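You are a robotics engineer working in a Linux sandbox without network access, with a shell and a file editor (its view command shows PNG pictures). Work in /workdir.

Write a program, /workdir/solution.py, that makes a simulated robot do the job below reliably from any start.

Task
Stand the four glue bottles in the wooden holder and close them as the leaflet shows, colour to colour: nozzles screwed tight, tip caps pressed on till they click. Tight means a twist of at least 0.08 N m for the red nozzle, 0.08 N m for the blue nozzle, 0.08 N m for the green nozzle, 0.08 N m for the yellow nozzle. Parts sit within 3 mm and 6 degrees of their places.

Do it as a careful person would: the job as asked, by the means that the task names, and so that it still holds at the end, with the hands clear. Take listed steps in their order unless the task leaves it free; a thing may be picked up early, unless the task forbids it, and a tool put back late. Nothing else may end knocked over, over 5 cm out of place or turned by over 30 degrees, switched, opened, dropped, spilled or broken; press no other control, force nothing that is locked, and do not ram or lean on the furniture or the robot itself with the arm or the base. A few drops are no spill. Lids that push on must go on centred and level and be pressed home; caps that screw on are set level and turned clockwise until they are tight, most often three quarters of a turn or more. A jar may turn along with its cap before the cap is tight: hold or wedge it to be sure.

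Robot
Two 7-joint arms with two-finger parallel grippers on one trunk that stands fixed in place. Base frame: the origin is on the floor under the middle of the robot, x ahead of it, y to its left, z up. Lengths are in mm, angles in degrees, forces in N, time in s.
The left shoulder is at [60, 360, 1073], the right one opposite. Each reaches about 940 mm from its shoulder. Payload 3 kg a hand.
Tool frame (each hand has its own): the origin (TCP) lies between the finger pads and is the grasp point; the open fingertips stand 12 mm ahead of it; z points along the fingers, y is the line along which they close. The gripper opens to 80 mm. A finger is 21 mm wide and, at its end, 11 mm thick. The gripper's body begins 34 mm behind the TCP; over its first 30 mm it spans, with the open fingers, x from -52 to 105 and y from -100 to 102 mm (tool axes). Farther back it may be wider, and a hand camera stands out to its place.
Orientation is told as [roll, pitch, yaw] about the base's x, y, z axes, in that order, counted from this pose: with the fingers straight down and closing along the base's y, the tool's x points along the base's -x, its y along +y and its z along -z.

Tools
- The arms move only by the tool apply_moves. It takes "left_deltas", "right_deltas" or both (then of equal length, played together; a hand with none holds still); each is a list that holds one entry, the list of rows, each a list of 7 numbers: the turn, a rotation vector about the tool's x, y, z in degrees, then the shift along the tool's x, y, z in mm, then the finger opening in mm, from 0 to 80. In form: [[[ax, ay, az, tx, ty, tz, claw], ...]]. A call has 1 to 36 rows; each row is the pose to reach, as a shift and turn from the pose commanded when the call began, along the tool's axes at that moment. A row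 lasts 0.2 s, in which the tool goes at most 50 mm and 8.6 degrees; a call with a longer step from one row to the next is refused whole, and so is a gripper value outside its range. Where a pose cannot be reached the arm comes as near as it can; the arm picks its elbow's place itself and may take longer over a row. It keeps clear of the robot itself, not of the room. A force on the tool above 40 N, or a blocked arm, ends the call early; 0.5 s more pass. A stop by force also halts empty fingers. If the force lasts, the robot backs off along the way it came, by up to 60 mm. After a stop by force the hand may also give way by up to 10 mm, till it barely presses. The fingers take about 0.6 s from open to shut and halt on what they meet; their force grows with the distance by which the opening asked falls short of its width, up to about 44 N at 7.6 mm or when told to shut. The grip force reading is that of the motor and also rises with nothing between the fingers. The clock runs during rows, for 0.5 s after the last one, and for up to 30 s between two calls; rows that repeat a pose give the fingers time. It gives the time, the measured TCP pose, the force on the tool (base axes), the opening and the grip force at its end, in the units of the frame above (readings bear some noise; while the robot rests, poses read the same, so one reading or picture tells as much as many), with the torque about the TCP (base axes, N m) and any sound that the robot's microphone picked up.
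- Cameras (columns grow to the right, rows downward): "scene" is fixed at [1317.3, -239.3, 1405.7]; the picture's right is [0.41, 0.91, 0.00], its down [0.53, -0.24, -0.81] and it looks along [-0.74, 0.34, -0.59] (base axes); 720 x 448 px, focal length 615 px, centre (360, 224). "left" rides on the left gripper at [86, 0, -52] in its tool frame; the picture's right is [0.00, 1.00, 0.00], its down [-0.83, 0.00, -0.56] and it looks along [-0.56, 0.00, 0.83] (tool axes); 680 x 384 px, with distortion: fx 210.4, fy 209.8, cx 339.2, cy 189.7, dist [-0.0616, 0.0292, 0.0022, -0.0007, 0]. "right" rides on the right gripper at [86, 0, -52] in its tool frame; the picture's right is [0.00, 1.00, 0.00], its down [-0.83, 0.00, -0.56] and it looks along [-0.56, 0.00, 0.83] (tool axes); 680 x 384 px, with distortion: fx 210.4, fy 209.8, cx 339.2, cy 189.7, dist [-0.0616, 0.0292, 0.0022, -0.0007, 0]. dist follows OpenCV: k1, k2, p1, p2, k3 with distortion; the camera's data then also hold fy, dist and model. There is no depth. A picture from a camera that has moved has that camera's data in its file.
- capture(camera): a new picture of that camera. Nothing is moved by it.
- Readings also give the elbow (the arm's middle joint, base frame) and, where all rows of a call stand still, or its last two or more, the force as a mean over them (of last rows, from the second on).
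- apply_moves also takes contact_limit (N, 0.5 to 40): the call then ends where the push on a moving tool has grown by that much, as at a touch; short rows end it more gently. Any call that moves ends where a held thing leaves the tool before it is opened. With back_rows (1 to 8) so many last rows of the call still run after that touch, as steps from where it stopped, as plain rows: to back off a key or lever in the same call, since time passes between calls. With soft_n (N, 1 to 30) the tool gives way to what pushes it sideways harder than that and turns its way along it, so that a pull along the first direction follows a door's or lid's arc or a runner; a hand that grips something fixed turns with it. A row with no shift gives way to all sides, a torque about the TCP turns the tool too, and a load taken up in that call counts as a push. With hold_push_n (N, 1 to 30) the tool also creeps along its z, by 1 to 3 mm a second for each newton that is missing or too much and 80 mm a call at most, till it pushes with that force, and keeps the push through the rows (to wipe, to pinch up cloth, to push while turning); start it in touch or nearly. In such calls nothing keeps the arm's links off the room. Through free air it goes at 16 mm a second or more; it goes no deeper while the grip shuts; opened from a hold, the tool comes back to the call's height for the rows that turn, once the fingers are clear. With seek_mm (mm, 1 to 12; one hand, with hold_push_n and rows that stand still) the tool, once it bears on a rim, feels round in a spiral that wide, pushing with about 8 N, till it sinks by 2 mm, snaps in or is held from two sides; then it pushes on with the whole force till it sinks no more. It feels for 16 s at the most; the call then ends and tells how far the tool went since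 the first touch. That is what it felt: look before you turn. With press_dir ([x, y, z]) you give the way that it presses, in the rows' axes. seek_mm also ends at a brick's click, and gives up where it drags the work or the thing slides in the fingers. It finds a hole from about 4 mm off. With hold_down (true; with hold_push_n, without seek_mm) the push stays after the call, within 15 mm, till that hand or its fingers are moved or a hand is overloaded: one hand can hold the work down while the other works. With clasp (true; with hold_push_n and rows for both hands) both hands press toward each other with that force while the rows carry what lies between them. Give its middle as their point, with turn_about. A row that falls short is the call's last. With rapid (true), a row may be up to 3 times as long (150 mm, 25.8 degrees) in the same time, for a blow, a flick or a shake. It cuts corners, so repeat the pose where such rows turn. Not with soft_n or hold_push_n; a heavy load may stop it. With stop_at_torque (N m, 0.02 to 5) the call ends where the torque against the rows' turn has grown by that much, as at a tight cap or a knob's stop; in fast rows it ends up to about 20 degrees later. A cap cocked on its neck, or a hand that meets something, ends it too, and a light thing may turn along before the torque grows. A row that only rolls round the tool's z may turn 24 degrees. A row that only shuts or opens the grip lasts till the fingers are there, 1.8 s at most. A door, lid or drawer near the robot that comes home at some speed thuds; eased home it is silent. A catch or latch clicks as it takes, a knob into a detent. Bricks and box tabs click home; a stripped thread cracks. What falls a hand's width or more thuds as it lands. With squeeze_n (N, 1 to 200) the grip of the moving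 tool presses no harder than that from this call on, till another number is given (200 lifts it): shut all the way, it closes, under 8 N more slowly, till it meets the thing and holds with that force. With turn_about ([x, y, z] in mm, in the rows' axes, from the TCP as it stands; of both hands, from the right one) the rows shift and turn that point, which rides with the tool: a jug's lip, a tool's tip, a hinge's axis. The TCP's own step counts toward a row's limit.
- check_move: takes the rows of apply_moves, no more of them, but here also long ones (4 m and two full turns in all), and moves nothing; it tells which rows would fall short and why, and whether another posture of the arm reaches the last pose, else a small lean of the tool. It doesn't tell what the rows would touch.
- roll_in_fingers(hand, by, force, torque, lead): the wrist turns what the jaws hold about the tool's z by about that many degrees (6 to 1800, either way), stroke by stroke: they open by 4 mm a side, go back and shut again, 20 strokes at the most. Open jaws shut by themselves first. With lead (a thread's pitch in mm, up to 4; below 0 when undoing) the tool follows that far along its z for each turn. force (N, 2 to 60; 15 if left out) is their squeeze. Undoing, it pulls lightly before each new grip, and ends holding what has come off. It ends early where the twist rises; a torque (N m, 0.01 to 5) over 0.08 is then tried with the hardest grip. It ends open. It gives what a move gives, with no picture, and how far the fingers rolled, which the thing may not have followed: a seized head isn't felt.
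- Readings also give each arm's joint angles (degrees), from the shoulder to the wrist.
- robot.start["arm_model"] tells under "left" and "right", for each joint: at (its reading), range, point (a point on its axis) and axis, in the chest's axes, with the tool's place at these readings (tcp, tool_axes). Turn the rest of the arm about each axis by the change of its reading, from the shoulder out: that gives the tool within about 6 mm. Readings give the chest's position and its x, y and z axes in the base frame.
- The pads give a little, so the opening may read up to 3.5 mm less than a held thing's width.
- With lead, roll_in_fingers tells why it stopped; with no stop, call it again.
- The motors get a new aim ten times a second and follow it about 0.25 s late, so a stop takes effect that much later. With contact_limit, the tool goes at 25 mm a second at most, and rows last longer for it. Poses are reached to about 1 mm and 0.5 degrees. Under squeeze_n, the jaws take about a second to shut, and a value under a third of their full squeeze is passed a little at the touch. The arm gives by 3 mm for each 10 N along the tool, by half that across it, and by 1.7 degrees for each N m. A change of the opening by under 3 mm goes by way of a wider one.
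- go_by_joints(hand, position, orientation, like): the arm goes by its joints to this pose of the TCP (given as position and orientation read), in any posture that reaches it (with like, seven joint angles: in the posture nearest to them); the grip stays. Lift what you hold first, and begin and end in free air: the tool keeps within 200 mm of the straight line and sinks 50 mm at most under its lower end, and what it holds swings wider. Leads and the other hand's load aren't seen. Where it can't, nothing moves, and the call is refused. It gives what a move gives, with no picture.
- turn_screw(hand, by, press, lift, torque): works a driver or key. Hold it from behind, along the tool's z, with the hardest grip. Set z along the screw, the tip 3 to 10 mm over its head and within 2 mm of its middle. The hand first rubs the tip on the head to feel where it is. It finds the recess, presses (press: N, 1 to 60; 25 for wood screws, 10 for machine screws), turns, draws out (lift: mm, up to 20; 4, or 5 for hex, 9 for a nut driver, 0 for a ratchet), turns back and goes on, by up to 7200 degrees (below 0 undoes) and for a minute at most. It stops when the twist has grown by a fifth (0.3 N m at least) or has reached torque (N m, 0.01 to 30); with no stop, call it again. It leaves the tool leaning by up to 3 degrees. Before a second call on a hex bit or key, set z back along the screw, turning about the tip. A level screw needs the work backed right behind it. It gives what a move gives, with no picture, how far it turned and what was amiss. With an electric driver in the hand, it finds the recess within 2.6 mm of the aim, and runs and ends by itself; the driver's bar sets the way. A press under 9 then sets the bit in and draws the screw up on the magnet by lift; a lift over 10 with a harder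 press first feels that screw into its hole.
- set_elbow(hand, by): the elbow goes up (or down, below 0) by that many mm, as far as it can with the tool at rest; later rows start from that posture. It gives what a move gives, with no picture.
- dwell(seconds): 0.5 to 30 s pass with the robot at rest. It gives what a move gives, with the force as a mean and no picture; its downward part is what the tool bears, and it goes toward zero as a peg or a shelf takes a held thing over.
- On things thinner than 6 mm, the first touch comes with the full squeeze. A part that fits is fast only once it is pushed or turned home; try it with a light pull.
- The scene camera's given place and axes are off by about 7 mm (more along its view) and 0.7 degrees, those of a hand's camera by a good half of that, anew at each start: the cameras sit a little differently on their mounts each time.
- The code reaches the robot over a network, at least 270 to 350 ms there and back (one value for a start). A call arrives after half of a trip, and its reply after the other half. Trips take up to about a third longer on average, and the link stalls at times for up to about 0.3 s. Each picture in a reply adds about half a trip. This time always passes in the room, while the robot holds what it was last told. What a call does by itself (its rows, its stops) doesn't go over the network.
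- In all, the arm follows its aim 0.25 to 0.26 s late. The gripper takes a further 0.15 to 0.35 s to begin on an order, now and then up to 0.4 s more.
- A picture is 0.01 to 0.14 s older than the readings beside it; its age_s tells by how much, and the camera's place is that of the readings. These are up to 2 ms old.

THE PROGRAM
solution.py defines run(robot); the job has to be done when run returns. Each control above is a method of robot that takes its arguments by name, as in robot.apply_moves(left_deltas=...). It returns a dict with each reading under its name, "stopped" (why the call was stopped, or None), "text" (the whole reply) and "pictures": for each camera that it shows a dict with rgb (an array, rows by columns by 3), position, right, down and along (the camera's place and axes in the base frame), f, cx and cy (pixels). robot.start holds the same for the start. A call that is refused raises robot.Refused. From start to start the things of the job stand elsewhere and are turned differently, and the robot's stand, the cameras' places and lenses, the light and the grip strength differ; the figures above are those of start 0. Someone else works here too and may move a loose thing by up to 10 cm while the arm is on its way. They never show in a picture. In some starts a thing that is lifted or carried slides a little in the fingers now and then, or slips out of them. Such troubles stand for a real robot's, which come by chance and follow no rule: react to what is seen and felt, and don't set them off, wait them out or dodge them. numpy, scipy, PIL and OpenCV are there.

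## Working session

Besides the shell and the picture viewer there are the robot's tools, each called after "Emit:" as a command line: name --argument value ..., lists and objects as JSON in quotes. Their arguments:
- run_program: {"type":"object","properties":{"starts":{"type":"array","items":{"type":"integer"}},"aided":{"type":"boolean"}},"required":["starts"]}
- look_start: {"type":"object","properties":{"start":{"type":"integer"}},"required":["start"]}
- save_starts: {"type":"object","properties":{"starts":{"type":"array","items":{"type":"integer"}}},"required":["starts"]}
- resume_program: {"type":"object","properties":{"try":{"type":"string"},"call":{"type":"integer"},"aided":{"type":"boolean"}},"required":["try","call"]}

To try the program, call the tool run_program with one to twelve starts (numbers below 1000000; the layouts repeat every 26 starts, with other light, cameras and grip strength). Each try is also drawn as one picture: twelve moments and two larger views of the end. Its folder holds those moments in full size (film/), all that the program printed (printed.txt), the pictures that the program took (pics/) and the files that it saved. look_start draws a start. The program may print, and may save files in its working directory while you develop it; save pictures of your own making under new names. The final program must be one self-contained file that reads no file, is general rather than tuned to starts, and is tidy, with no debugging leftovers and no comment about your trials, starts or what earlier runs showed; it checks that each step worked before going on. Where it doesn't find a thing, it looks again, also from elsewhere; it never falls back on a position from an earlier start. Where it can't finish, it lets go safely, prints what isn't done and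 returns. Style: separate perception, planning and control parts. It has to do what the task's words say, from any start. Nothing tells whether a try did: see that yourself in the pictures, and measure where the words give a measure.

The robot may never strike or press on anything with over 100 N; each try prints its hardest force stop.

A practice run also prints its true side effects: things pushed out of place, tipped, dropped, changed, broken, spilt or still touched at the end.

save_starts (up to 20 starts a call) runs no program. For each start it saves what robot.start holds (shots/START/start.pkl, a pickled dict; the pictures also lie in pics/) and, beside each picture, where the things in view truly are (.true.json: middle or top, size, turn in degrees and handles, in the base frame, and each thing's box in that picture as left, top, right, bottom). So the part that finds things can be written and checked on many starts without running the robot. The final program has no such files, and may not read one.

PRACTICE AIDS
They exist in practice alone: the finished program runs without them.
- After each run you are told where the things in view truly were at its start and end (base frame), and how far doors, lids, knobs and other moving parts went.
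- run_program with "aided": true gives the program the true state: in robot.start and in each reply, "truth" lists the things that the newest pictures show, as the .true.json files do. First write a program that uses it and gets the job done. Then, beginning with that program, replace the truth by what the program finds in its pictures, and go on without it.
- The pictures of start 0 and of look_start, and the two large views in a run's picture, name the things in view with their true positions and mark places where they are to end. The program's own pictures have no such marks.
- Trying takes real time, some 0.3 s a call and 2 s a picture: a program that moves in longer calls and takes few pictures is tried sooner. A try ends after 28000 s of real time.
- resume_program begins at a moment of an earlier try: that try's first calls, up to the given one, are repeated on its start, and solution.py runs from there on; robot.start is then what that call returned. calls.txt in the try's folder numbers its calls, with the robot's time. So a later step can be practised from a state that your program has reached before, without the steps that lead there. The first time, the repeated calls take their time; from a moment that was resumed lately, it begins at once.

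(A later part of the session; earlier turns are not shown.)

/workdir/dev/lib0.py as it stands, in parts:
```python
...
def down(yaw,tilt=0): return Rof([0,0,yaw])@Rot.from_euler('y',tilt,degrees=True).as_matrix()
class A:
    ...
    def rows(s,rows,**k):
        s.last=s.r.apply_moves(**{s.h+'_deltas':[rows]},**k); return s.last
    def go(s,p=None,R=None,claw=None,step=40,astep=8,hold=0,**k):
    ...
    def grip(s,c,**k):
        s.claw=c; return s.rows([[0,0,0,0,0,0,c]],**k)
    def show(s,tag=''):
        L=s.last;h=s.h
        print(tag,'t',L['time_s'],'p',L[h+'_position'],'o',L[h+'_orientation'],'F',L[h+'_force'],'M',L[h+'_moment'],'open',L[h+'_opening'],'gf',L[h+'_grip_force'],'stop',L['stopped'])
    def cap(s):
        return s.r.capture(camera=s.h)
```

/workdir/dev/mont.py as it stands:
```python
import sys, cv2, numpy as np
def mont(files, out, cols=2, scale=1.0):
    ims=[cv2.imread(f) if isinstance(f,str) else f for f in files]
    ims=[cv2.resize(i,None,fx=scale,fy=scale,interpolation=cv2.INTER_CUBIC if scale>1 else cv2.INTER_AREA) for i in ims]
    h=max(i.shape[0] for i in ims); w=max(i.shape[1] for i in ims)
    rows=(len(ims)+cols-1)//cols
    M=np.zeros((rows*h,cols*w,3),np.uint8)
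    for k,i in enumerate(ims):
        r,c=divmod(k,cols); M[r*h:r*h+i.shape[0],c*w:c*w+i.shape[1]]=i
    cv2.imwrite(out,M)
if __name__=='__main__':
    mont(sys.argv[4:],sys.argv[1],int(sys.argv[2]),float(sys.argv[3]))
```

View /tmp/a.png

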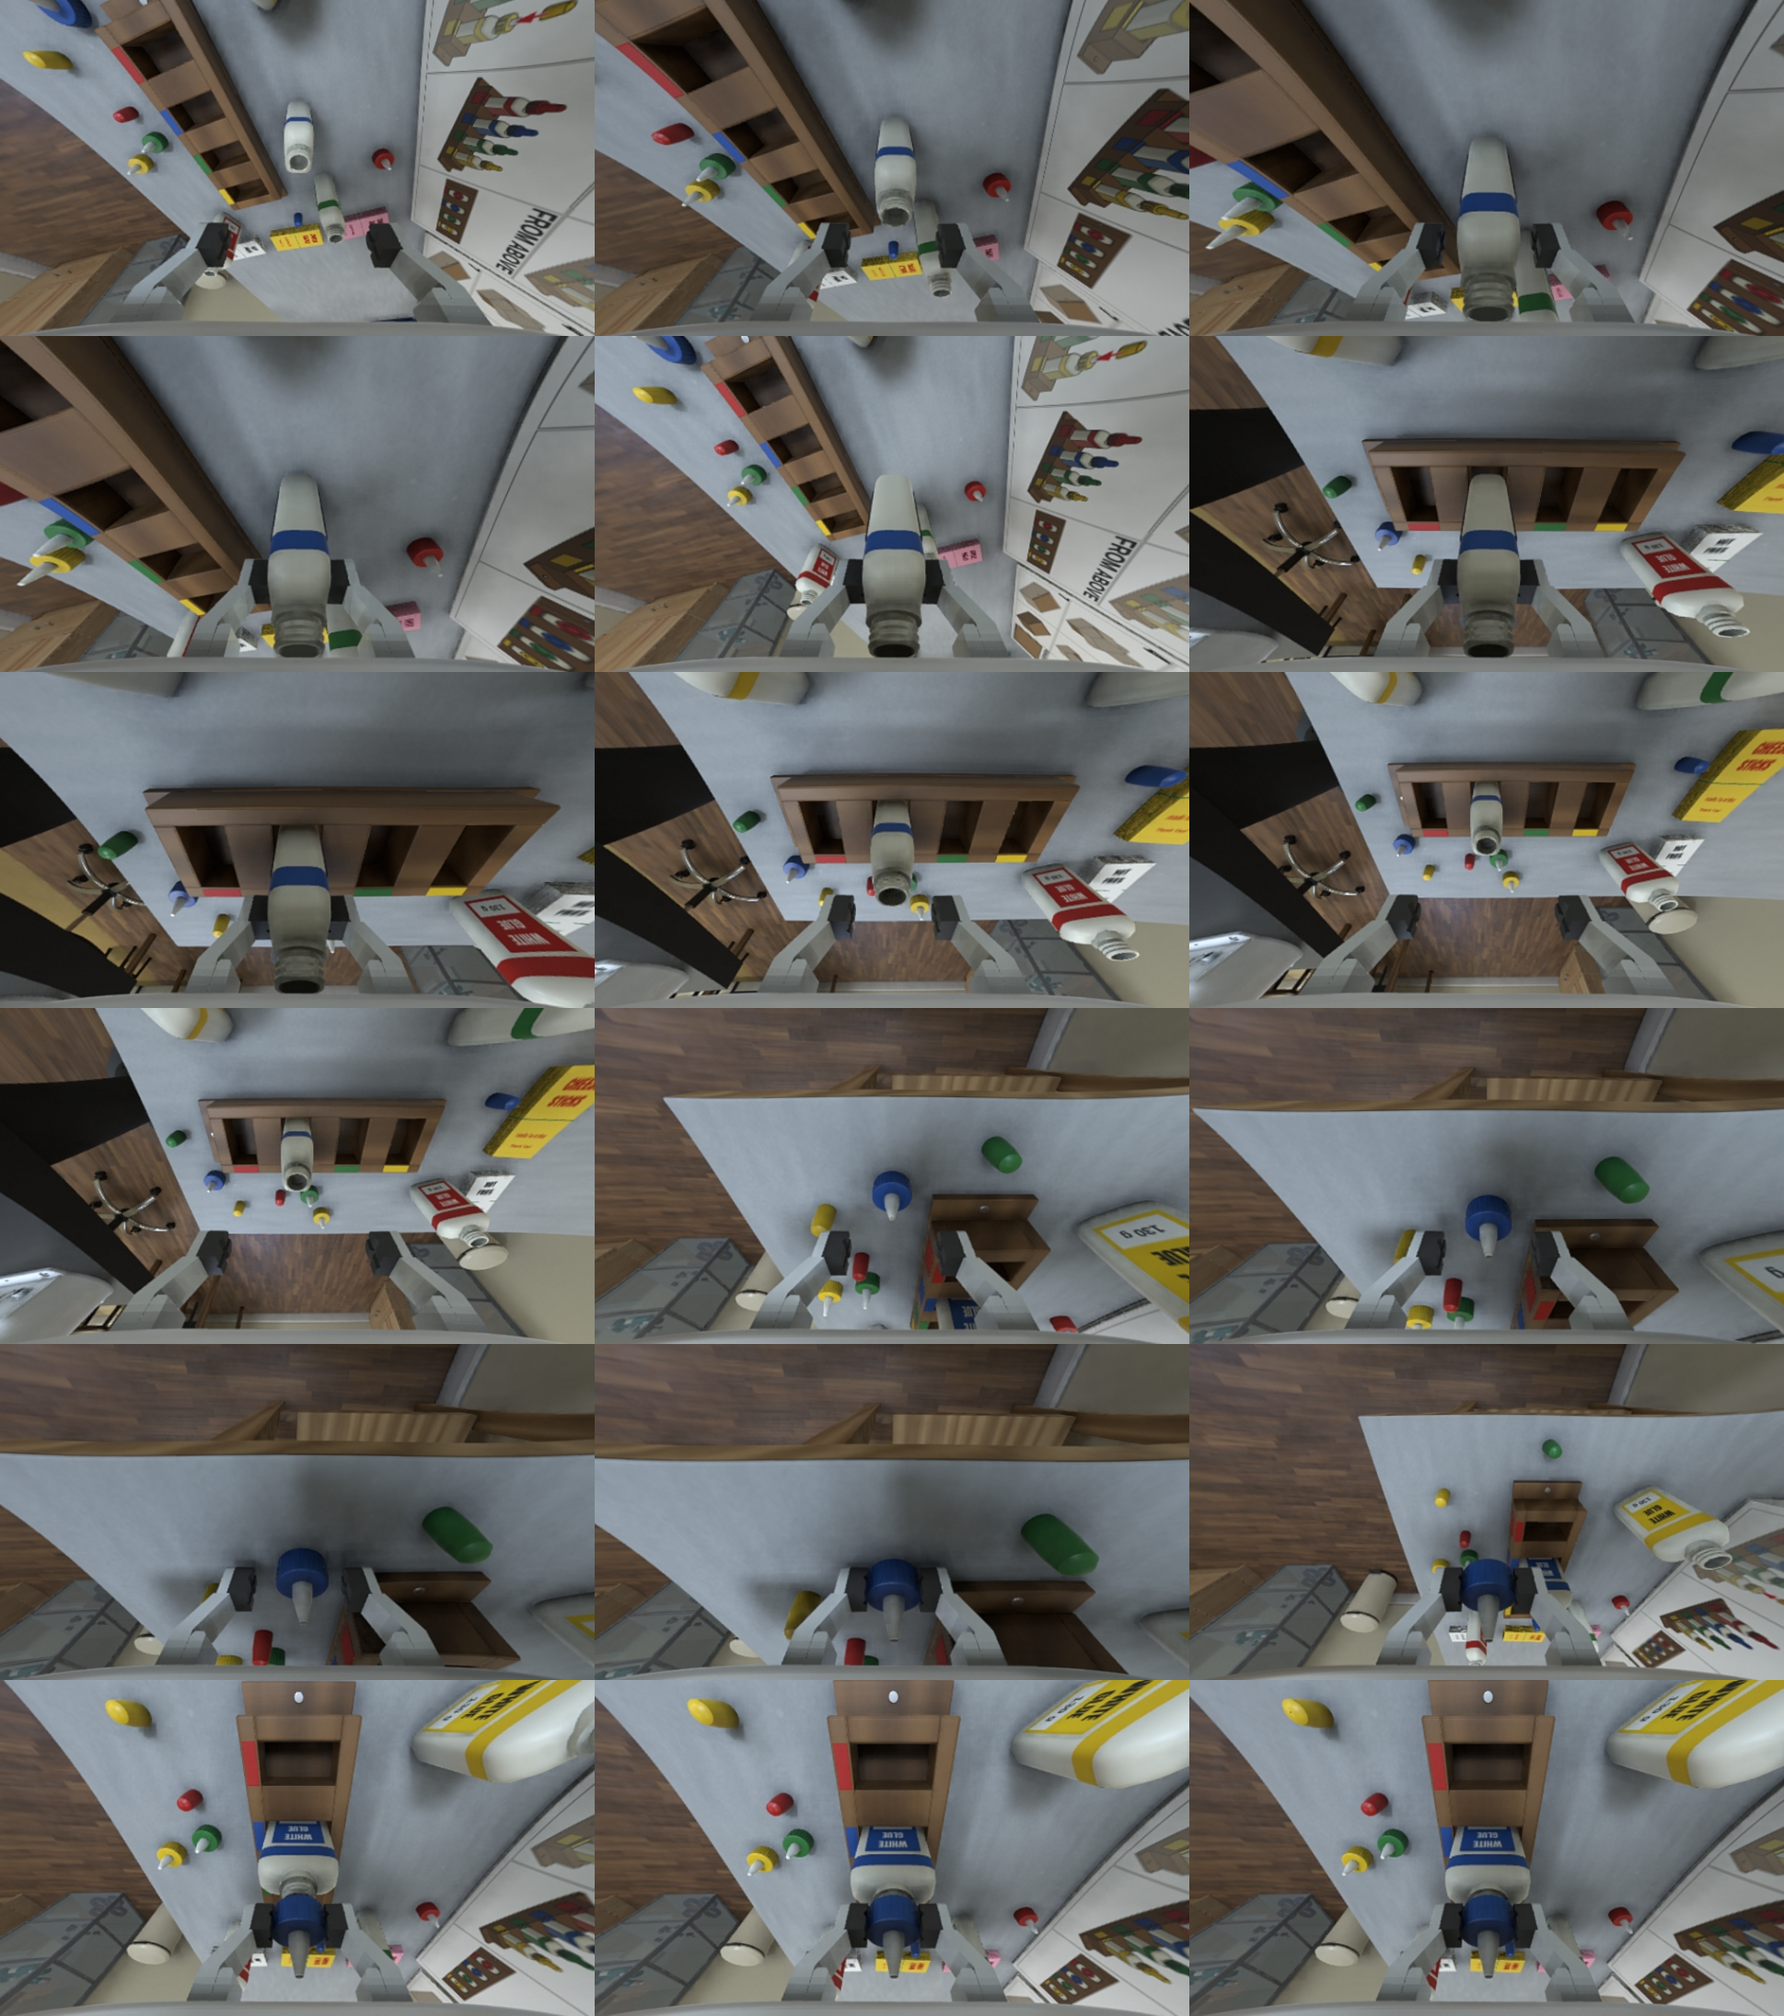

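```bash
cd /workdir; cat dev/lib0.py > solution.py; cat >> solution.py <<'E'
def tr(L,*k): print([(t['name'][:10],t['centre'],t['yaw'],t['tilt'],t['foot_top_z']) for t in L.cap()['truth'] if any(a in t['name'] for a in k)])
def extra(r): print({k:v for k,v in r.items() if not k.startswith(('left_','right','chest','truth','pictures','text','time_s'))})
def run(robot):
    L=A(robot,'left'); L.claw=0
    for i in range(4):
        r=robot.roll_in_fingers(hand='left',by=360,force=20,torque=0.12,lead=3); L.last=r; L.show('roll'); extra(r); tr(L,'blue')
        if i==0: print(r['text'][-500:])
    L.claw=50
    L.go(L.p+[0,0,50]); L.cap()
    L.go([535,-73,920],down(0)); L.go([535,-73,790],down(0),claw=35); L.cap()
    L.go([535,-73,756],down(0),step=5); L.show('pre'); L.cap()
    r=L.grip(0,squeeze_n=25); L.show('grip'); L.cap()
    L.go([535,-73,920],step=25); L.show('lift'); L.cap()
    L.go([633.5,59.5,920],down(0)); L.go([633.5,59.5,902],down(0));L.go([633.5,59.5,902],down(0)); L.cap()
    r=L.go([633.5,59.5,860],down(0),step=2,contact_limit=4); L.show('on'); extra(r); tr(L,'blue','yellow tip')
    for i in range(6):
        r=L.rows([[0,0,0,0,0,1.5,0],[0,0,0,0,0,1.5,0],[0,0,0,0,0,1.5,0]]); L.show('press'); extra(r); tr(L,'blue n','yellow tip')
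        if r['left_force'][2]>22: break
E
```

```text
(no output)
```

Emit:
resume_program --try "005_start0" --call 55 --aided true

```text
start 0: the program ran to its end; ended at 194 s after 37 calls; force stops 0; side effects: refill yellow tip is still touched; picture: runs/006_start0/film.png
truly, at the start (base frame, mm): red-labelled glue bottle middle [848.0, -36.0, 793.0], turned -161.0 degrees; blue-labelled glue bottle middle [694.0, 163.0, 793.0], turned -19.0 degrees; green-labelled glue bottle middle [818.0, 171.0, 793.0], turned -178.0 degrees; yellow-labelled glue bottle middle [544.0, 186.0, 793.0], turned -48.0 degrees; red nozzle middle [790.0, 268.0, 757.0], turned 127.0 degrees; red tip cap middle [607.0, -49.0, 752.0], turned 136.0 degrees; blue nozzle middle [507.0, -16.0, 757.0], turned 128.0 degrees; blue tip cap middle [877.0, 101.0, 752.0], turned 20.0 degrees; green nozzle middle [653.0, -45.0, 757.0], turned 170.0 degrees; green tip cap middle [473.0, 55.0, 752.0], turned -75.0 degrees; yellow nozzle middle [676.0, -94.0, 757.0], turned -76.0 degrees; yellow tip cap middle [535.0, -73.0, 752.0], turned -58.0 degrees; glue bottle leaflet middle [752.0, 416.0, 873.0], turned -2.0 degrees
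truly, at the end (base frame, mm): red-labelled glue bottle middle [848.0, -36.0, 793.0], turned -161.0 degrees; blue-labelled glue bottle middle [634.0, 60.0, 801.0], turned -90.0 degrees; green-labelled glue bottle middle [818.0, 171.0, 793.0], turned -178.0 degrees; yellow-labelled glue bottle middle [544.0, 186.0, 793.0], turned -48.0 degrees; red nozzle middle [790.0, 268.0, 757.0], turned 127.0 degrees; red tip cap middle [607.0, -49.0, 752.0], turned 136.0 degrees; blue nozzle middle [635.0, 60.0, 861.0], turned 126.0 degrees; blue tip cap middle [877.0, 101.0, 752.0], turned 20.0 degrees; green nozzle middle [653.0, -45.0, 757.0], turned 170.0 degrees; green tip cap middle [473.0, 55.0, 752.0], turned -75.0 degrees; yellow nozzle middle [676.0, -94.0, 757.0], turned -76.0 degrees; yellow tip cap middle [636.0, 60.0, 871.0], turned -78.0 degrees; yellow pouch bundle middle [935.0, 80.0, 748.0], turned -4.0 degrees; white pouch bundle middle [935.0, -55.0, 748.0], turned 3.0 degrees; pink pouch bundle middle [935.0, 215.0, 748.0], turned 2.0 degrees; glue bottle leaflet middle [752.0, 416.0, 873.0], turned -2.0 degrees
n about the tool's z of": [270.0, -120.0], 'stopped in row 17 (left hand)': "the force on the tool changed by as much as was asked; the commanded pose now lies on the row's line, as far along as the tool got"}
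[('blue-label', [634.0, 60.0, 801.0], -90.0, 1, [748.0, 854.0]), ('blue nozzl', [634.0, 60.0, 861.0], 126.0, 1, [844.0, 878.0]), ('blue tip c', [877.0, 101.0, 752.0], 20.0, 0, [740.0, 765.0]), ('yellow tip', [635.0, 60.0, 871.0], -59.0, 1, [859.0, 884.0])]
press t 182.3 p [634.0, 60.3, 873.9] o [-0.1, 0.4, 0.0] F [0.5, 0.4, 2.2] M [-0.03, -0.01, -0.02] open 15.8 gf 25.8 stop None
{'stopped': None, "left joints allow a turn about the tool's z of": [270.0, -120.0]}
[('blue nozzl', [634.0, 60.0, 861.0], 126.0, 1, [844.0, 878.0]), ('yellow tip', [635.0, 60.0, 871.0], -59.0, 1, [859.0, 884.0])]
press t 184.4 p [634.1, 60.3, 873.9] o [-0.1, 0.3, 0.0] F [-0.1, -0.1, 4.9] M [0.0, -0.02, -0.01] open 15.8 gf 26.0 stop None
{'stopped': None, "left joints allow a turn about the tool's z of": [270.0, -120.0]}
[('blue nozzl', [634.0, 60.0, 861.0], 126.0, 1, [844.0, 878.0]), ('yellow tip', [635.0, 60.0, 871.0], -59.0, 1, [859.0, 884.0])]
press t 186.5 p [634.7, 60.3, 873.8] o [-0.1, 0.3, 0.1] F [-1.4, 0.2, 7.7] M [0.01, 0.01, 0.01] open 15.8 gf 25.6 stop None
{'stopped': None, "left joints allow a turn about the tool's z of": [270.0, -120.0]}
[('blue nozzl', [635.0, 60.0, 861.0], 126.0, 1, [843.0, 878.0]), ('yellow tip', [635.0, 60.0, 871.0], -60.0, 1, [859.0, 884.0])]
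press t 188.6 p [634.7, 60.4, 873.7] o [-0.1, 0.0, 0.1] F [-0.2, 0.1, 9.0] M [0.01, 0.0, 0.03] open 16.0 gf 25.4 stop None
{'stopped': None, "left joints allow a turn about the tool's z of": [270.0, -120.0]}
[('blue nozzl', [635.0, 60.0, 861.0], 126.0, 1, [844.0, 878.0]), ('yellow tip', [635.0, 60.0, 871.0], -60.0, 1, [859.0, 884.0])]
press t 190.6 p [635.6, 60.0, 873.5] o [-0.1, 0.0, 0.2] F [-2.3, 1.6, 12.8] M [0.03, 0.0, 0.06] open 16.0 gf 25.8 stop None
{'stopped': None, "left joints allow a turn about the tool's z of": [270.0, -120.0]}
[('blue nozzl', [635.0, 60.0, 861.0], 126.0, 1, [843.0, 878.0]), ('yellow tip', [636.0, 60.0, 871.0], -61.0, 1, [859.0, 884.0])]
press t 192.8 p [636.0, 59.7, 873.1] o [-0.2, -0.1, 0.0] F [-2.0, 1.8, 14.1] M [0.03, 0.0, -0.05] open 15.8 gf 26.1 stop None
{'stopped': None, "left joints allow a turn about the tool's z of": [270.0, -120.0]}
[('blue nozzl', [635.0, 60.0, 861.0], 126.0, 1, [843.0, 878.0]), ('yellow tip', [636.0, 60.0, 871.0], -78.0, 1, [859.0, 884.0])]
```

```bash
cd /workdir/runs/006_start0; head -30 printed.txt | cut -c1-520; cat calls.txt | sed -n 55,70p | tr '\n' ';'; cd pics; ls | grep png | tr '\n' ' '
```

```text
roll t 87.0 p [632.5, 60.6, 859.0] o [0.0, -0.3, 180.0] F [0.0, 0.2, 0.0] M [-0.02, -0.03, -0.03] open 44.1 gf 0.1 stop None
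{'stopped': None, 'fingers rolled': 360.0, 'strokes': 3}
[('blue-label', [633.0, 60.0, 801.0], -92.0, 0, [748.0, 854.0]), ('blue nozzl', [633.0, 60.0, 864.0], 126.0, 0, [847.0, 881.0]), ('blue tip c', [877.0, 101.0, 752.0], 20.0, 0, [740.0, 765.0])]
47.8, -133.1]
left_elbow: [318.5, 337.5, 1275.1]
right_position: [448.4, -401.1, 1099.9]
right_orientation: [0.0, 0.0, 0.0]
right_force: [0.2, 0.8, 0.7]
right_mean force: [0.03, -0.15, -0.06]
right_moment: [0.02, 0.0, -0.01]
right_opening: 80.1
right_grip_force: 0.0
right_joint angles: [1.6, -29.3, -6.8, 143.3, -3.6, 65.9, -2.9]
right_elbow: [-26.4, -373.3, 1389.4]
chest position: [0.0, -0.1, 1073.0]
chest axes: [[1.0, 0.0, 0.0], [0.0, 1.0, 0.0], [0.0, 0.0, 1.0]]
fingers rolled: 360.0
strokes: 3
roll t 126.1 p [632.9, 60.4, 856.0] o [-0.4, -0.2, -122.4] F [0.1, -0.6, 0.2] M [0.0, -0.02, -0.01] open 44.1 gf 0.1 stop the twist at the wrist rose to the torque asked for
{'stopped': 'the twist at the wrist rose to the torque asked for', 'fingers rolled': 319.0, 'strokes': 4}
[('blue-label', [633.0, 60.0, 801.0], -89.0, 0, [748.0, 854.0]), ('blue nozzl', [633.0, 60.0, 861.0], 127.0, 0, [844.0, 878.0]), ('blue tip c', [877.0, 101.0, 752.0], 20.0, 0, [740.0, 765.0])]
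roll t 139.9 p [633.4, 60.6, 855.9] o [-0.3, 0.0, -132.3] F [-0.3, -0.7, 0.9] M [-0.01, 0.01, 0.0] open 44.1 gf 0.1 stop the twist at the wrist rose to the torque asked for
{'stopped': 'the twist at the wrist rose to the torque asked for', 'fingers rolled': 2.0, 'strokes': 2}
[('blue-label', [633.0, 60.0, 801.0], -89.0, 0, [748.0, 854.0]), ('blue nozzl', [633.0, 60.0, 861.0], 127.0, 0, [844.0, 878.0]), ('blue tip c', [877.0, 101.0, 752.0], 20.0, 0, [740.0, 765.0])]
roll t 153.6 p [634.1, 60.5, 855.8] o [-0.1, 0.1, -139.9] F [0.8, 0.2, 0.3] M [0.05, -0.01, 0.0] open 43.4 gf 0.1 stop the twist at the wrist rose to the torque asked for
{'stopped': 'the twist at the wrist rose to the torque asked for', 'fingers rolled': 2.0, 'strokes': 2}
[('blue-label', [633.0, 60.0, 801.0], -90.0, 0, [748.0, 854.0]), ('blue nozzl', [633.0, 60.0, 861.0], 126.0, 0, [844.0, 878.0]), ('blue tip c', [877.0, 101.0, 752.0], 20.0, 0, [740.0, 765.0])]
pre t 165.2 p [535.0, -71.2, 755.5] o [-0.1, 0.1, 0.2] F [0.3, 0.0, 0.0] M [-0.01, -0.02, -0.01] open 35.1 gf 0.1 stop None
grip t 167.9 p [534.7, -71.1, 755.2] o [0.0, 0.1, 0.2] F [-0.4, 0.4, -0.1] M [0.01, 0.0, -0.03] open 15.9 gf 26.1 stop None
lift t 170.7 p [533.3, -73.5, 920.1] o [-0.2, 0.0, 0.2] F [-0.7, 0.2, -0.8] M [-0.02, -0.03, -0.02] open 15.8 gf 25.8 stop None
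55 66.8 s capture;56 87.0 s roll_in_fingers;57 87.3 s capture;58 126.1 s roll_in_fingers;59 126.4 s capture;60 139.9 s roll_in_fingers;61 140.2 s capture;62 153.6 s roll_in_fingers;63 154.0 s capture;64 155.5 s apply_moves;65 155.8 s capture;66 160.5 s apply_moves;67 162.2 s apply_moves;68 162.6 s capture;69 165.2 s apply_moves;70 165.6 s capture;067_left.png 070_left.png 073_left.png 076_left.png 079_left.png 081_left.png 085_left.png 087_left.png 089_left.png 091_left.png 096_left.png 098_left.png 101_left.png 103_left.png 105_left.png 107_left.png 110_left.png 112_left.png 
```

```bash
cd /workdir; sed -n 31,33p runs/006_start0/printed.txt | cut -c1-600; tail -16 runs/006_start0/calls.txt | tr '\n' ';'; cat dev/lib0.py > solution.py; cat >> solution.py <<'E'
def tr(L,*k): print([(t['name'][:10],t['centre'],t['yaw'],t['tilt'],t['foot_top_z']) for t in L.cap()['truth'] if any(a in t['name'] for a in k)])
def extra(r): print({k:v for k,v in r.items() if not k.startswith(('left_','right','chest','truth','pictures','text','time_s','left j','stopped'))})
def run(robot):
    L=A(robot,'left'); L.claw=0
    L.grip(0,squeeze_n=200); L.show('hard')
    for i in range(9):
        r=L.rows([[0,0,0,0,0,1.5,0],[0,0,0,0,0,1.5,0],[0,0,0,0,0,1.5,0]]); L.show('press'); extra(r); tr(L,'blue n','yellow tip')
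        if r['left_force'][2]>32: break
    L.rows([[0,0,0,0,0,-10,0]]);L.show('back')
    L.grip(40); L.go(L.p+[0,0,30]); L.cap(); L.go(L.p+[0,0,30]); L.cap()
E
```

```text
on t 180.2 p [633.9, 60.4, 874.0] o [-0.1, 0.4, 0.0] F [-0.1, -0.6, -0.2] M [-0.02, 0.0, -0.02] open 15.8 gf 25.9 stop stopped in row 17 (left hand): the force on the tool changed by as much as was asked; the commanded pose now lies on the row's line, as far along as the tool got
{'stopped': "stopped in row 17 (left hand): the force on the tool changed by as much as was asked; the commanded pose now lies on the row's line, as far along as the tool got", "left joints allow a turn about the tool's z of": [270.0, -120.0], 'stopped in row 17 (left hand)': "the force on the tool changed by as much as was asked; the commanded pose now lies on the row's line, as far along as the tool got"}
[('blue-label', [634.0, 60.0, 801.0], -90.0, 1, [748.0, 854.0]), ('blue nozzl', [634.0, 60.0, 861.0], 126.0, 1, [844.0, 878.0]), ('blue tip c', [877.0, 101.0, 752.0], 20.0, 0, [740.0, 765.0]), ('yellow tip', [635.0, 60.0, 871.0], -59.0, 1, [859.0, 884.0])]
77 175.4 s apply_moves;78 175.8 s capture;79 180.2 s apply_moves;80 180.6 s capture;81 182.3 s apply_moves;82 182.8 s capture;83 184.4 s apply_moves;84 184.8 s capture;85 186.5 s apply_moves;86 186.9 s capture;87 188.6 s apply_moves;88 188.9 s capture;89 190.6 s apply_moves;90 191.0 s capture;91 192.8 s apply_moves;92 193.2 s capture;
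```

Emit:
resume_program --try "006_start0" --call 92 --aided true

```text
start 0: the program ran to its end; ended at 216 s after 25 calls; force stops 0; side effects: none; picture: runs/007_start0/film.png
truly, at the start (base frame, mm): red-labelled glue bottle middle [848.0, -36.0, 793.0], turned -161.0 degrees; blue-labelled glue bottle middle [694.0, 163.0, 793.0], turned -19.0 degrees; green-labelled glue bottle middle [818.0, 171.0, 793.0], turned -178.0 degrees; yellow-labelled glue bottle middle [544.0, 186.0, 793.0], turned -48.0 degrees; red nozzle middle [790.0, 268.0, 757.0], turned 127.0 degrees; red tip cap middle [607.0, -49.0, 752.0], turned 136.0 degrees; blue nozzle middle [507.0, -16.0, 757.0], turned 128.0 degrees; blue tip cap middle [877.0, 101.0, 752.0], turned 20.0 degrees; green nozzle middle [653.0, -45.0, 757.0], turned 170.0 degrees; green tip cap middle [473.0, 55.0, 752.0], turned -75.0 degrees; yellow nozzle middle [676.0, -94.0, 757.0], turned -76.0 degrees; yellow tip cap middle [535.0, -73.0, 752.0], turned -58.0 degrees; glue bottle leaflet middle [752.0, 416.0, 873.0], turned -2.0 degrees
truly, at the end (base frame, mm): red-labelled glue bottle middle [848.0, -36.0, 793.0], turned -161.0 degrees; blue-labelled glue bottle middle [633.0, 60.0, 801.0], turned -90.0 degrees; green-labelled glue bottle middle [818.0, 171.0, 793.0], turned -178.0 degrees; yellow-labelled glue bottle middle [544.0, 186.0, 793.0], turned -48.0 degrees; red nozzle middle [790.0, 268.0, 757.0], turned 127.0 degrees; red tip cap middle [607.0, -49.0, 752.0], turned 136.0 degrees; blue nozzle middle [633.0, 60.0, 861.0], turned 126.0 degrees; blue tip cap middle [877.0, 101.0, 752.0], turned 20.0 degrees; green nozzle middle [653.0, -45.0, 757.0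], turned 170.0 degrees; green tip cap middle [473.0, 55.0, 752.0], turned -75.0 degrees; yellow nozzle middle [676.0, -94.0, 757.0], turned -76.0 degrees; yellow tip cap middle [633.0, 60.0, 871.0], turned -52.0 degrees; yellow pouch bundle middle [935.0, 80.0, 748.0], turned -4.0 degrees; white pouch bundle middle [935.0, -55.0, 748.0], turned 3.0 degrees; glue bottle leaflet middle [752.0, 416.0, 873.0], turned -2.0 degrees; pink pouch bundle middle [935.0, 215.0, 748.0], turned 2.0 degrees
.02, -0.03] open 15.1 gf 43.6 stop None
press t 192.9 p [634.4, 59.7, 888.7] o [0.0, 0.0, -1.9] F [0.3, 1.8, 10.3] M [0.02, 0.0, 0.0] open 15.1 gf 43.7 stop None
{}
[('blue nozzl', [632.0, 60.0, 861.0], 126.0, 1, [844.0, 878.0]), ('yellow tip', [641.0, 59.0, 887.0], -68.0, 19, [872.0, 903.0])]
press t 194.9 p [634.6, 59.6, 888.5] o [-0.1, -0.1, -1.9] F [-0.2, 0.0, 13.1] M [-0.01, 0.05, 0.03] open 15.1 gf 44.0 stop None
{}
[('blue nozzl', [633.0, 60.0, 861.0], 126.0, 0, [844.0, 878.0]), ('yellow tip', [641.0, 59.0, 887.0], -68.0, 19, [872.0, 903.0])]
press t 196.9 p [634.5, 59.5, 888.4] o [-0.1, -0.1, -1.9] F [0.9, 0.2, 16.7] M [0.0, 0.04, 0.03] open 15.1 gf 44.1 stop None
{}
[('blue nozzl', [633.0, 60.0, 861.0], 126.0, 0, [844.0, 878.0]), ('yellow tip', [641.0, 59.0, 887.0], -68.0, 19, [872.0, 903.0])]
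press t 199.1 p [634.7, 59.3, 888.4] o [-0.1, -0.2, -1.9] F [-0.5, 0.3, 19.6] M [0.02, 0.1, 0.03] open 15.1 gf 44.1 stop None
{}
[('blue nozzl', [633.0, 60.0, 861.0], 126.0, 0, [844.0, 878.0]), ('yellow tip', [641.0, 59.0, 887.0], -68.0, 19, [872.0, 903.0])]
press t 201.1 p [634.9, 59.0, 888.4] o [-0.1, -0.2, -1.9] F [-1.3, 0.9, 21.7] M [0.02, 0.08, -0.01] open 15.1 gf 43.9 stop None
{}
[('blue nozzl', [633.0, 60.0, 861.0], 126.0, 0, [844.0, 878.0]), ('yellow tip', [642.0, 59.0, 887.0], -69.0, 19, [872.0, 903.0])]
press t 203.2 p [634.7, 59.0, 888.3] o [-0.2, -0.3, -1.9] F [-1.1, 1.3, 22.6] M [0.01, 0.08, 0.0] open 15.1 gf 44.6 stop None
{}
[('blue nozzl', [633.0, 60.0, 861.0], 126.0, 0, [844.0, 878.0]), ('yellow tip', [641.0, 59.0, 887.0], -69.0, 19, [872.0, 903.0])]
press t 205.3 p [634.9, 58.9, 888.0] o [-0.2, -0.4, -1.9] F [-1.3, 1.8, 24.9] M [0.01, 0.07, -0.02] open 15.1 gf 43.7 stop None
{}
[('blue nozzl', [633.0, 60.0, 861.0], 126.0, 0, [844.0, 878.0]), ('yellow tip', [642.0, 59.0, 887.0], -69.0, 20, [871.0, 902.0])]
press t 207.3 p [635.3, 58.9, 887.0] o [-0.1, -0.4, -1.9] F [-1.3, 1.1, 25.8] M [0.07, 0.09, 0.01] open 15.1 gf 43.9 stop None
{}
[('blue nozzl', [633.0, 60.0, 861.0], 126.0, 0, [844.0, 878.0]), ('yellow tip', [642.0, 59.0, 886.0], -71.0, 24, [870.0, 902.0])]
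press t 209.3 p [633.7, 59.9, 876.8] o [0.0, -0.5, -1.9] F [1.2, 0.9, 13.0] M [-0.06, -0.3, 0.01] open 15.1 gf 44.2 stop None
{}
[('blue nozzl', [636.0, 60.0, 861.0], 126.0, 2, [843.0, 879.0]), ('yellow tip', [640.0, 60.0, 876.0], -71.0, 24, [860.0, 892.0])]
back t 211.0 p [632.4, 60.3, 878.2] o [0.1, -0.1, -1.9] F [1.7, -0.8, -2.5] M [-0.01, -0.27, 0.08] open 15.1 gf 44.0 stop None
```

```bash
cd /workdir; cat > dev/m2.py <<'E'
import sys; sys.path.insert(0,'/workdir/dev')
import cv2,glob
from mont import mont
f=[f'runs/006_start0/pics/{n:03d}_left.png' for n in (67,70,81,85,87,91,96,112)]+sorted(glob.glob('runs/007_start0/pics/*left.png'))[-4:]
mont([cv2.imread(x)[150:384,240:440] for x in f],'/tmp/a.png',6,1.55)
E
python3 dev/m2.py
cat > dev/lib0.py <<'E'
import numpy as np, pickle, time
from scipy.spatial.transform import Rotation as Rot
R0=np.diag([-1.,1,-1])
def Rof(o): return Rot.from_euler('xyz',o,degrees=True).as_matrix()@R0
def down(yaw,tilt=0): return Rof([0,0,yaw])@Rot.from_euler('y',tilt,degrees=True).as_matrix()
class A:
    def __init__(s,robot,h): s.r=robot; s.h=h; s.last=robot.start; s.claw=80; s.sync()
    def sync(s): s.cp=s.p; s.cR=s.R
    @property
    def p(s): return np.array(s.last[s.h+'_position'])
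    @property
    def R(s): return Rof(s.last[s.h+'_orientation'])
    def rows(s,rows,**k):
        rows=[[float(x) for x in r] for r in rows]
        s.last=s.r.apply_moves(**{s.h+'_deltas':[rows]},**k)
        if s.last['stopped'] or 'hold_push_n' in k: s.sync()
        else: s.cp=s.cp+s.cR@rows[-1][3:6]; s.cR=s.cR@Rot.from_rotvec(rows[-1][:3],degrees=True).as_matrix()
        return s.last
    def go(s,p=None,R=None,claw=None,step=40,astep=8,hold=0,**k):
        p=s.cp if p is None else np.array(p,float); R=s.cR if R is None else R
        if claw is not None: s.claw=claw
        d=s.cR.T@(p-s.cp); w=Rot.from_matrix(s.cR.T@R).as_rotvec(degrees=True)
        n=int(max(1,np.ceil(np.linalg.norm(d)/step),np.ceil(np.linalg.norm(w)/astep)))
        rows=[[*(w*i/n),*(d*i/n),s.claw] for i in range(1,n+1)]
        rows+= [rows[-1]]*hold
        return s.rows(rows,**k)
    def fine(s,p,R=None,tol=0.35,**k):
        R=s.cR if R is None else R; p=np.array(p,float)
        s.go(p,R,**k); e=[]
        for i in range(4):
            e.append(np.round(np.linalg.norm(s.p-p),2))
            if e[-1]<tol: break
            s.go(s.cp+(p-s.p)*0.8)
        print('fine',[float(x) for x in e])
    def grip(s,c,**k):
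        s.claw=c; return s.rows([[0,0,0,0,0,0,c]],**k)
    def show(s,tag=''):
        L=s.last;h=s.h
        print(tag,'t',L['time_s'],'p',L[h+'_position'],'o',L[h+'_orientation'],'F',L[h+'_force'],'M',L[h+'_moment'],'open',L[h+'_opening'],'gf',L[h+'_grip_force'],'stop',(L['stopped'] or '')[:60],{k:v for k,v in L.items() if not k.startswith(('left_','right','chest','truth','pictures','text','time_s','left j','stopped'))})
    def cap(s):
        return s.r.capture(camera=s.h)
def tr(L,*k): print([(t['name'][:10],t['centre'],t['yaw'],t['tilt'],t['foot_top_z']) for t in L.cap()['truth'] if any(a in t['name'] for a in k)])
E
cat dev/lib0.py > solution.py; cat >> solution.py <<'E'
def run(robot):
    L=A(robot,'left'); Rr=A(robot,'right')
    Rr.go([450,-400,1100])
    L.go([694,163,930],down(-19)); L.go([694,163,850],claw=50)
    L.fine([694,163,818],step=15)
    r=L.grip(0,squeeze_n=25)
    L.go([694,163,940],step=25)
    P=np.array([632.6,59.85,0])
    L.go(P+[0,0,940],down(-90)); L.fine(P+[0,0,862],step=20)
    r=L.go(P+[0,0,815],step=5,contact_limit=6); L.show('in')
    L.grip(45); L.go(L.p+[0,0,60])
    L.go([676,-94,900],down(0)); L.go([676,-94,790],claw=45); L.fine([676,-94,753.5],step=10)
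    r=L.grip(0,squeeze_n=25); L.show('grip'); tr(L,'yellow n')
    L.go([676,-94,900],step=25)
    L.go(P+[0,0,900]); L.fine(P+[0,0,872]); tr(L,'yellow n')
    r=L.go(P+[0,0,850],step=1,contact_limit=3); L.show('on'); tr(L,'yellow n')
    L.last=robot.roll_in_fingers(hand='left',by=1080,force=20,torque=0.12,lead=3); L.sync(); L.show('roll'); tr(L,'yellow n'); L.claw=45
    L.go(L.p+[0,0,60]); L.go([535,-73,920],down(0)); L.go([535,-73,790],claw=35)
    L.fine([535,-73,756],step=5)
    r=L.grip(0,squeeze_n=30); L.show('grip'); L.cap()
    L.go([535,-73,920],step=25)
    L.go(P+[0,0,920]); L.fine(P+[0,0,902]); tr(L,'yellow n','yellow t')
    r=L.go(P+[0,0,866],step=2,contact_limit=4); L.show('on'); tr(L,'yellow n','yellow t')
    L.grip(0,squeeze_n=200)
    for i in range(12):
        r=L.rows([[0,0,0,0,0,1.5,0]]*3); L.show('press'); tr(L,'yellow t')
        if r['left_force'][2]>30: break
    L.rows([[0,0,0,0,0,-1.5*(i+1),0]]*3);L.show('back')
    for i in range(3):
        r=L.rows([[0,0,0,0,0,-1,0]]*3); L.show('pull'); tr(L,'yellow t','blue-')
    L.grip(40); L.go(L.p+[0,0,30]); L.cap(); L.go(L.p+[0,0,30]); L.cap()
E
```

```text
(no output)
```

View /tmp/a.png

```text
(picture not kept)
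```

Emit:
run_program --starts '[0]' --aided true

```text
start 0: the program crashed; ended at 154 s after 59 calls; force stops 1, the hardest at 40 N; side effects: none; picture: runs/008_start0/film.png
truly, at the start (base frame, mm): red-labelled glue bottle middle [848.0, -36.0, 793.0], turned -161.0 degrees; blue-labelled glue bottle middle [694.0, 163.0, 793.0], turned -19.0 degrees; green-labelled glue bottle middle [818.0, 171.0, 793.0], turned -178.0 degrees; yellow-labelled glue bottle middle [544.0, 186.0, 793.0], turned -48.0 degrees; red nozzle middle [790.0, 268.0, 757.0], turned 127.0 degrees; red tip cap middle [607.0, -49.0, 752.0], turned 136.0 degrees; blue nozzle middle [507.0, -16.0, 757.0], turned 128.0 degrees; blue tip cap middle [877.0, 101.0, 752.0], turned 20.0 degrees; green nozzle middle [653.0, -45.0, 757.0], turned 170.0 degrees; green tip cap middle [473.0, 55.0, 752.0], turned -75.0 degrees; yellow nozzle middle [676.0, -94.0, 757.0], turned -76.0 degrees; yellow tip cap middle [535.0, -73.0, 752.0], turned -58.0 degrees; glue bottle leaflet middle [752.0, 416.0, 873.0], turned -2.0 degrees
truly, at the end (base frame, mm): red-labelled glue bottle middle [848.0, -36.0, 793.0], turned -161.0 degrees; blue-labelled glue bottle middle [633.0, 61.0, 801.0], turned -90.0 degrees; green-labelled glue bottle middle [818.0, 171.0, 793.0], turned -178.0 degrees; yellow-labelled glue bottle middle [544.0, 186.0, 793.0], turned -48.0 degrees; red nozzle middle [790.0, 268.0, 757.0], turned 127.0 degrees; red tip cap middle [607.0, -49.0, 752.0], turned 135.0 degrees; blue nozzle middle [507.0, -16.0, 757.0], turned 128.0 degrees; blue tip cap middle [877.0, 101.0, 752.0], turned 20.0 degrees; green nozzle middle [653.0, -45.0, 757.0],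 turned 170.0 degrees; green tip cap middle [473.0, 55.0, 752.0], turned -75.0 degrees; yellow nozzle middle [593.0, 207.0, 757.0], turned 23.0 degrees; yellow tip cap middle [535.0, -73.0, 752.0], turned -58.0 degrees; yellow pouch bundle middle [935.0, 80.0, 748.0], turned -4.0 degrees; white pouch bundle middle [935.0, -55.0, 748.0], turned 3.0 degrees; pink pouch bundle middle [935.0, 215.0, 748.0], turned 2.0 degrees; glue bottle leaflet middle [752.0, 416.0, 873.0], turned -2.0 degrees
fine [1.51, 0.67, 0.63, 0.51]
fine [0.94, 0.59, 0.5, 1.05]
in t 28.0 p [632.2, 59.3, 826.7] o [0.0, -0.1, -90.1] F [-0.3, -0.6, 0.0] M [0.02, 0.01, 0.01] open 29.5 gf 21.6 stop stopped in row 9 (left hand): the force on the tool changed  {}
fine [1.94, 0.37, 0.66, 0.73]
grip t 43.8 p [675.9, -95.0, 753.1] o [0.2, 0.1, 0.1] F [0.7, 0.0, 0.0] M [0.02, 0.03, 0.0] open 28.1 gf 22.6 stop  {}
[('yellow noz', [676.0, -95.0, 757.0], -77.0, 0, [740.0, 774.0])]
fine [2.99, 0.85, 1.65, 0.82]
[('yellow noz', [633.0, 60.0, 875.0], -77.0, 0, [858.0, 892.0])]
on t 58.2 p [633.6, 60.0, 856.8] o [0.2, 0.2, 0.1] F [0.0, -0.1, 0.5] M [-0.01, -0.01, -0.02] open 28.1 gf 22.4 stop stopped in row 16 (left hand): the force on the tool changed {}
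[('yellow noz', [634.0, 60.0, 861.0], -77.0, 0, [844.0, 878.0])]
roll t 125.3 p [632.9, 61.3, 856.5] o [-0.3, -0.1, 179.5] F [0.2, 0.6, 0.2] M [-0.01, 0.01, 0.01] open 43.0 gf 0.0 stop  {'fingers rolled': 1080.0, 'strokes': 7}
[('yellow noz', [633.0, 61.0, 860.0], -78.0, 0, [843.0, 877.0])]
fine [70.61, 71.01, 71.0, 71.77]
grip t 143.8 p [588.3, -24.5, 756.4] o [0.0, -0.1, 76.7] F [0.0, 0.5, 0.4] M [-0.01, -0.01, 0.01] open 0.0 gf 33.9 stop  {}
fine [128.52, 116.99, 111.63, 102.59]
[('yellow noz', [593.0, 207.0, 757.0], 23.0, 0, [740.0, 774.0]), ('yellow tip', [535.0, -73.0, 752.0], -58.0, 0, [740.0, 765.0])]
Traceback (most recent call last):
  File "solution.py", line 65, in run
    r=L.go(P+[0,0,866],step=2,contact_limit=4); L.show('on'); tr(L,'yellow n','yellow t')
  File "solution.py", line 26, in go
    return s.rows(rows,**k)
           ~~~~~~^^^^^^^^^^
  File "solution.py", line 15, in rows
    s.last=s.r.apply_moves(**{s.h+'_deltas':[rows]},**k)
           ~~~~~~~~~~~~~~~^^^^^^^^^^^^^^^^^^^^^^^^^^^^^^
Refused: the rows must be a list of 1 to 36 entries
```

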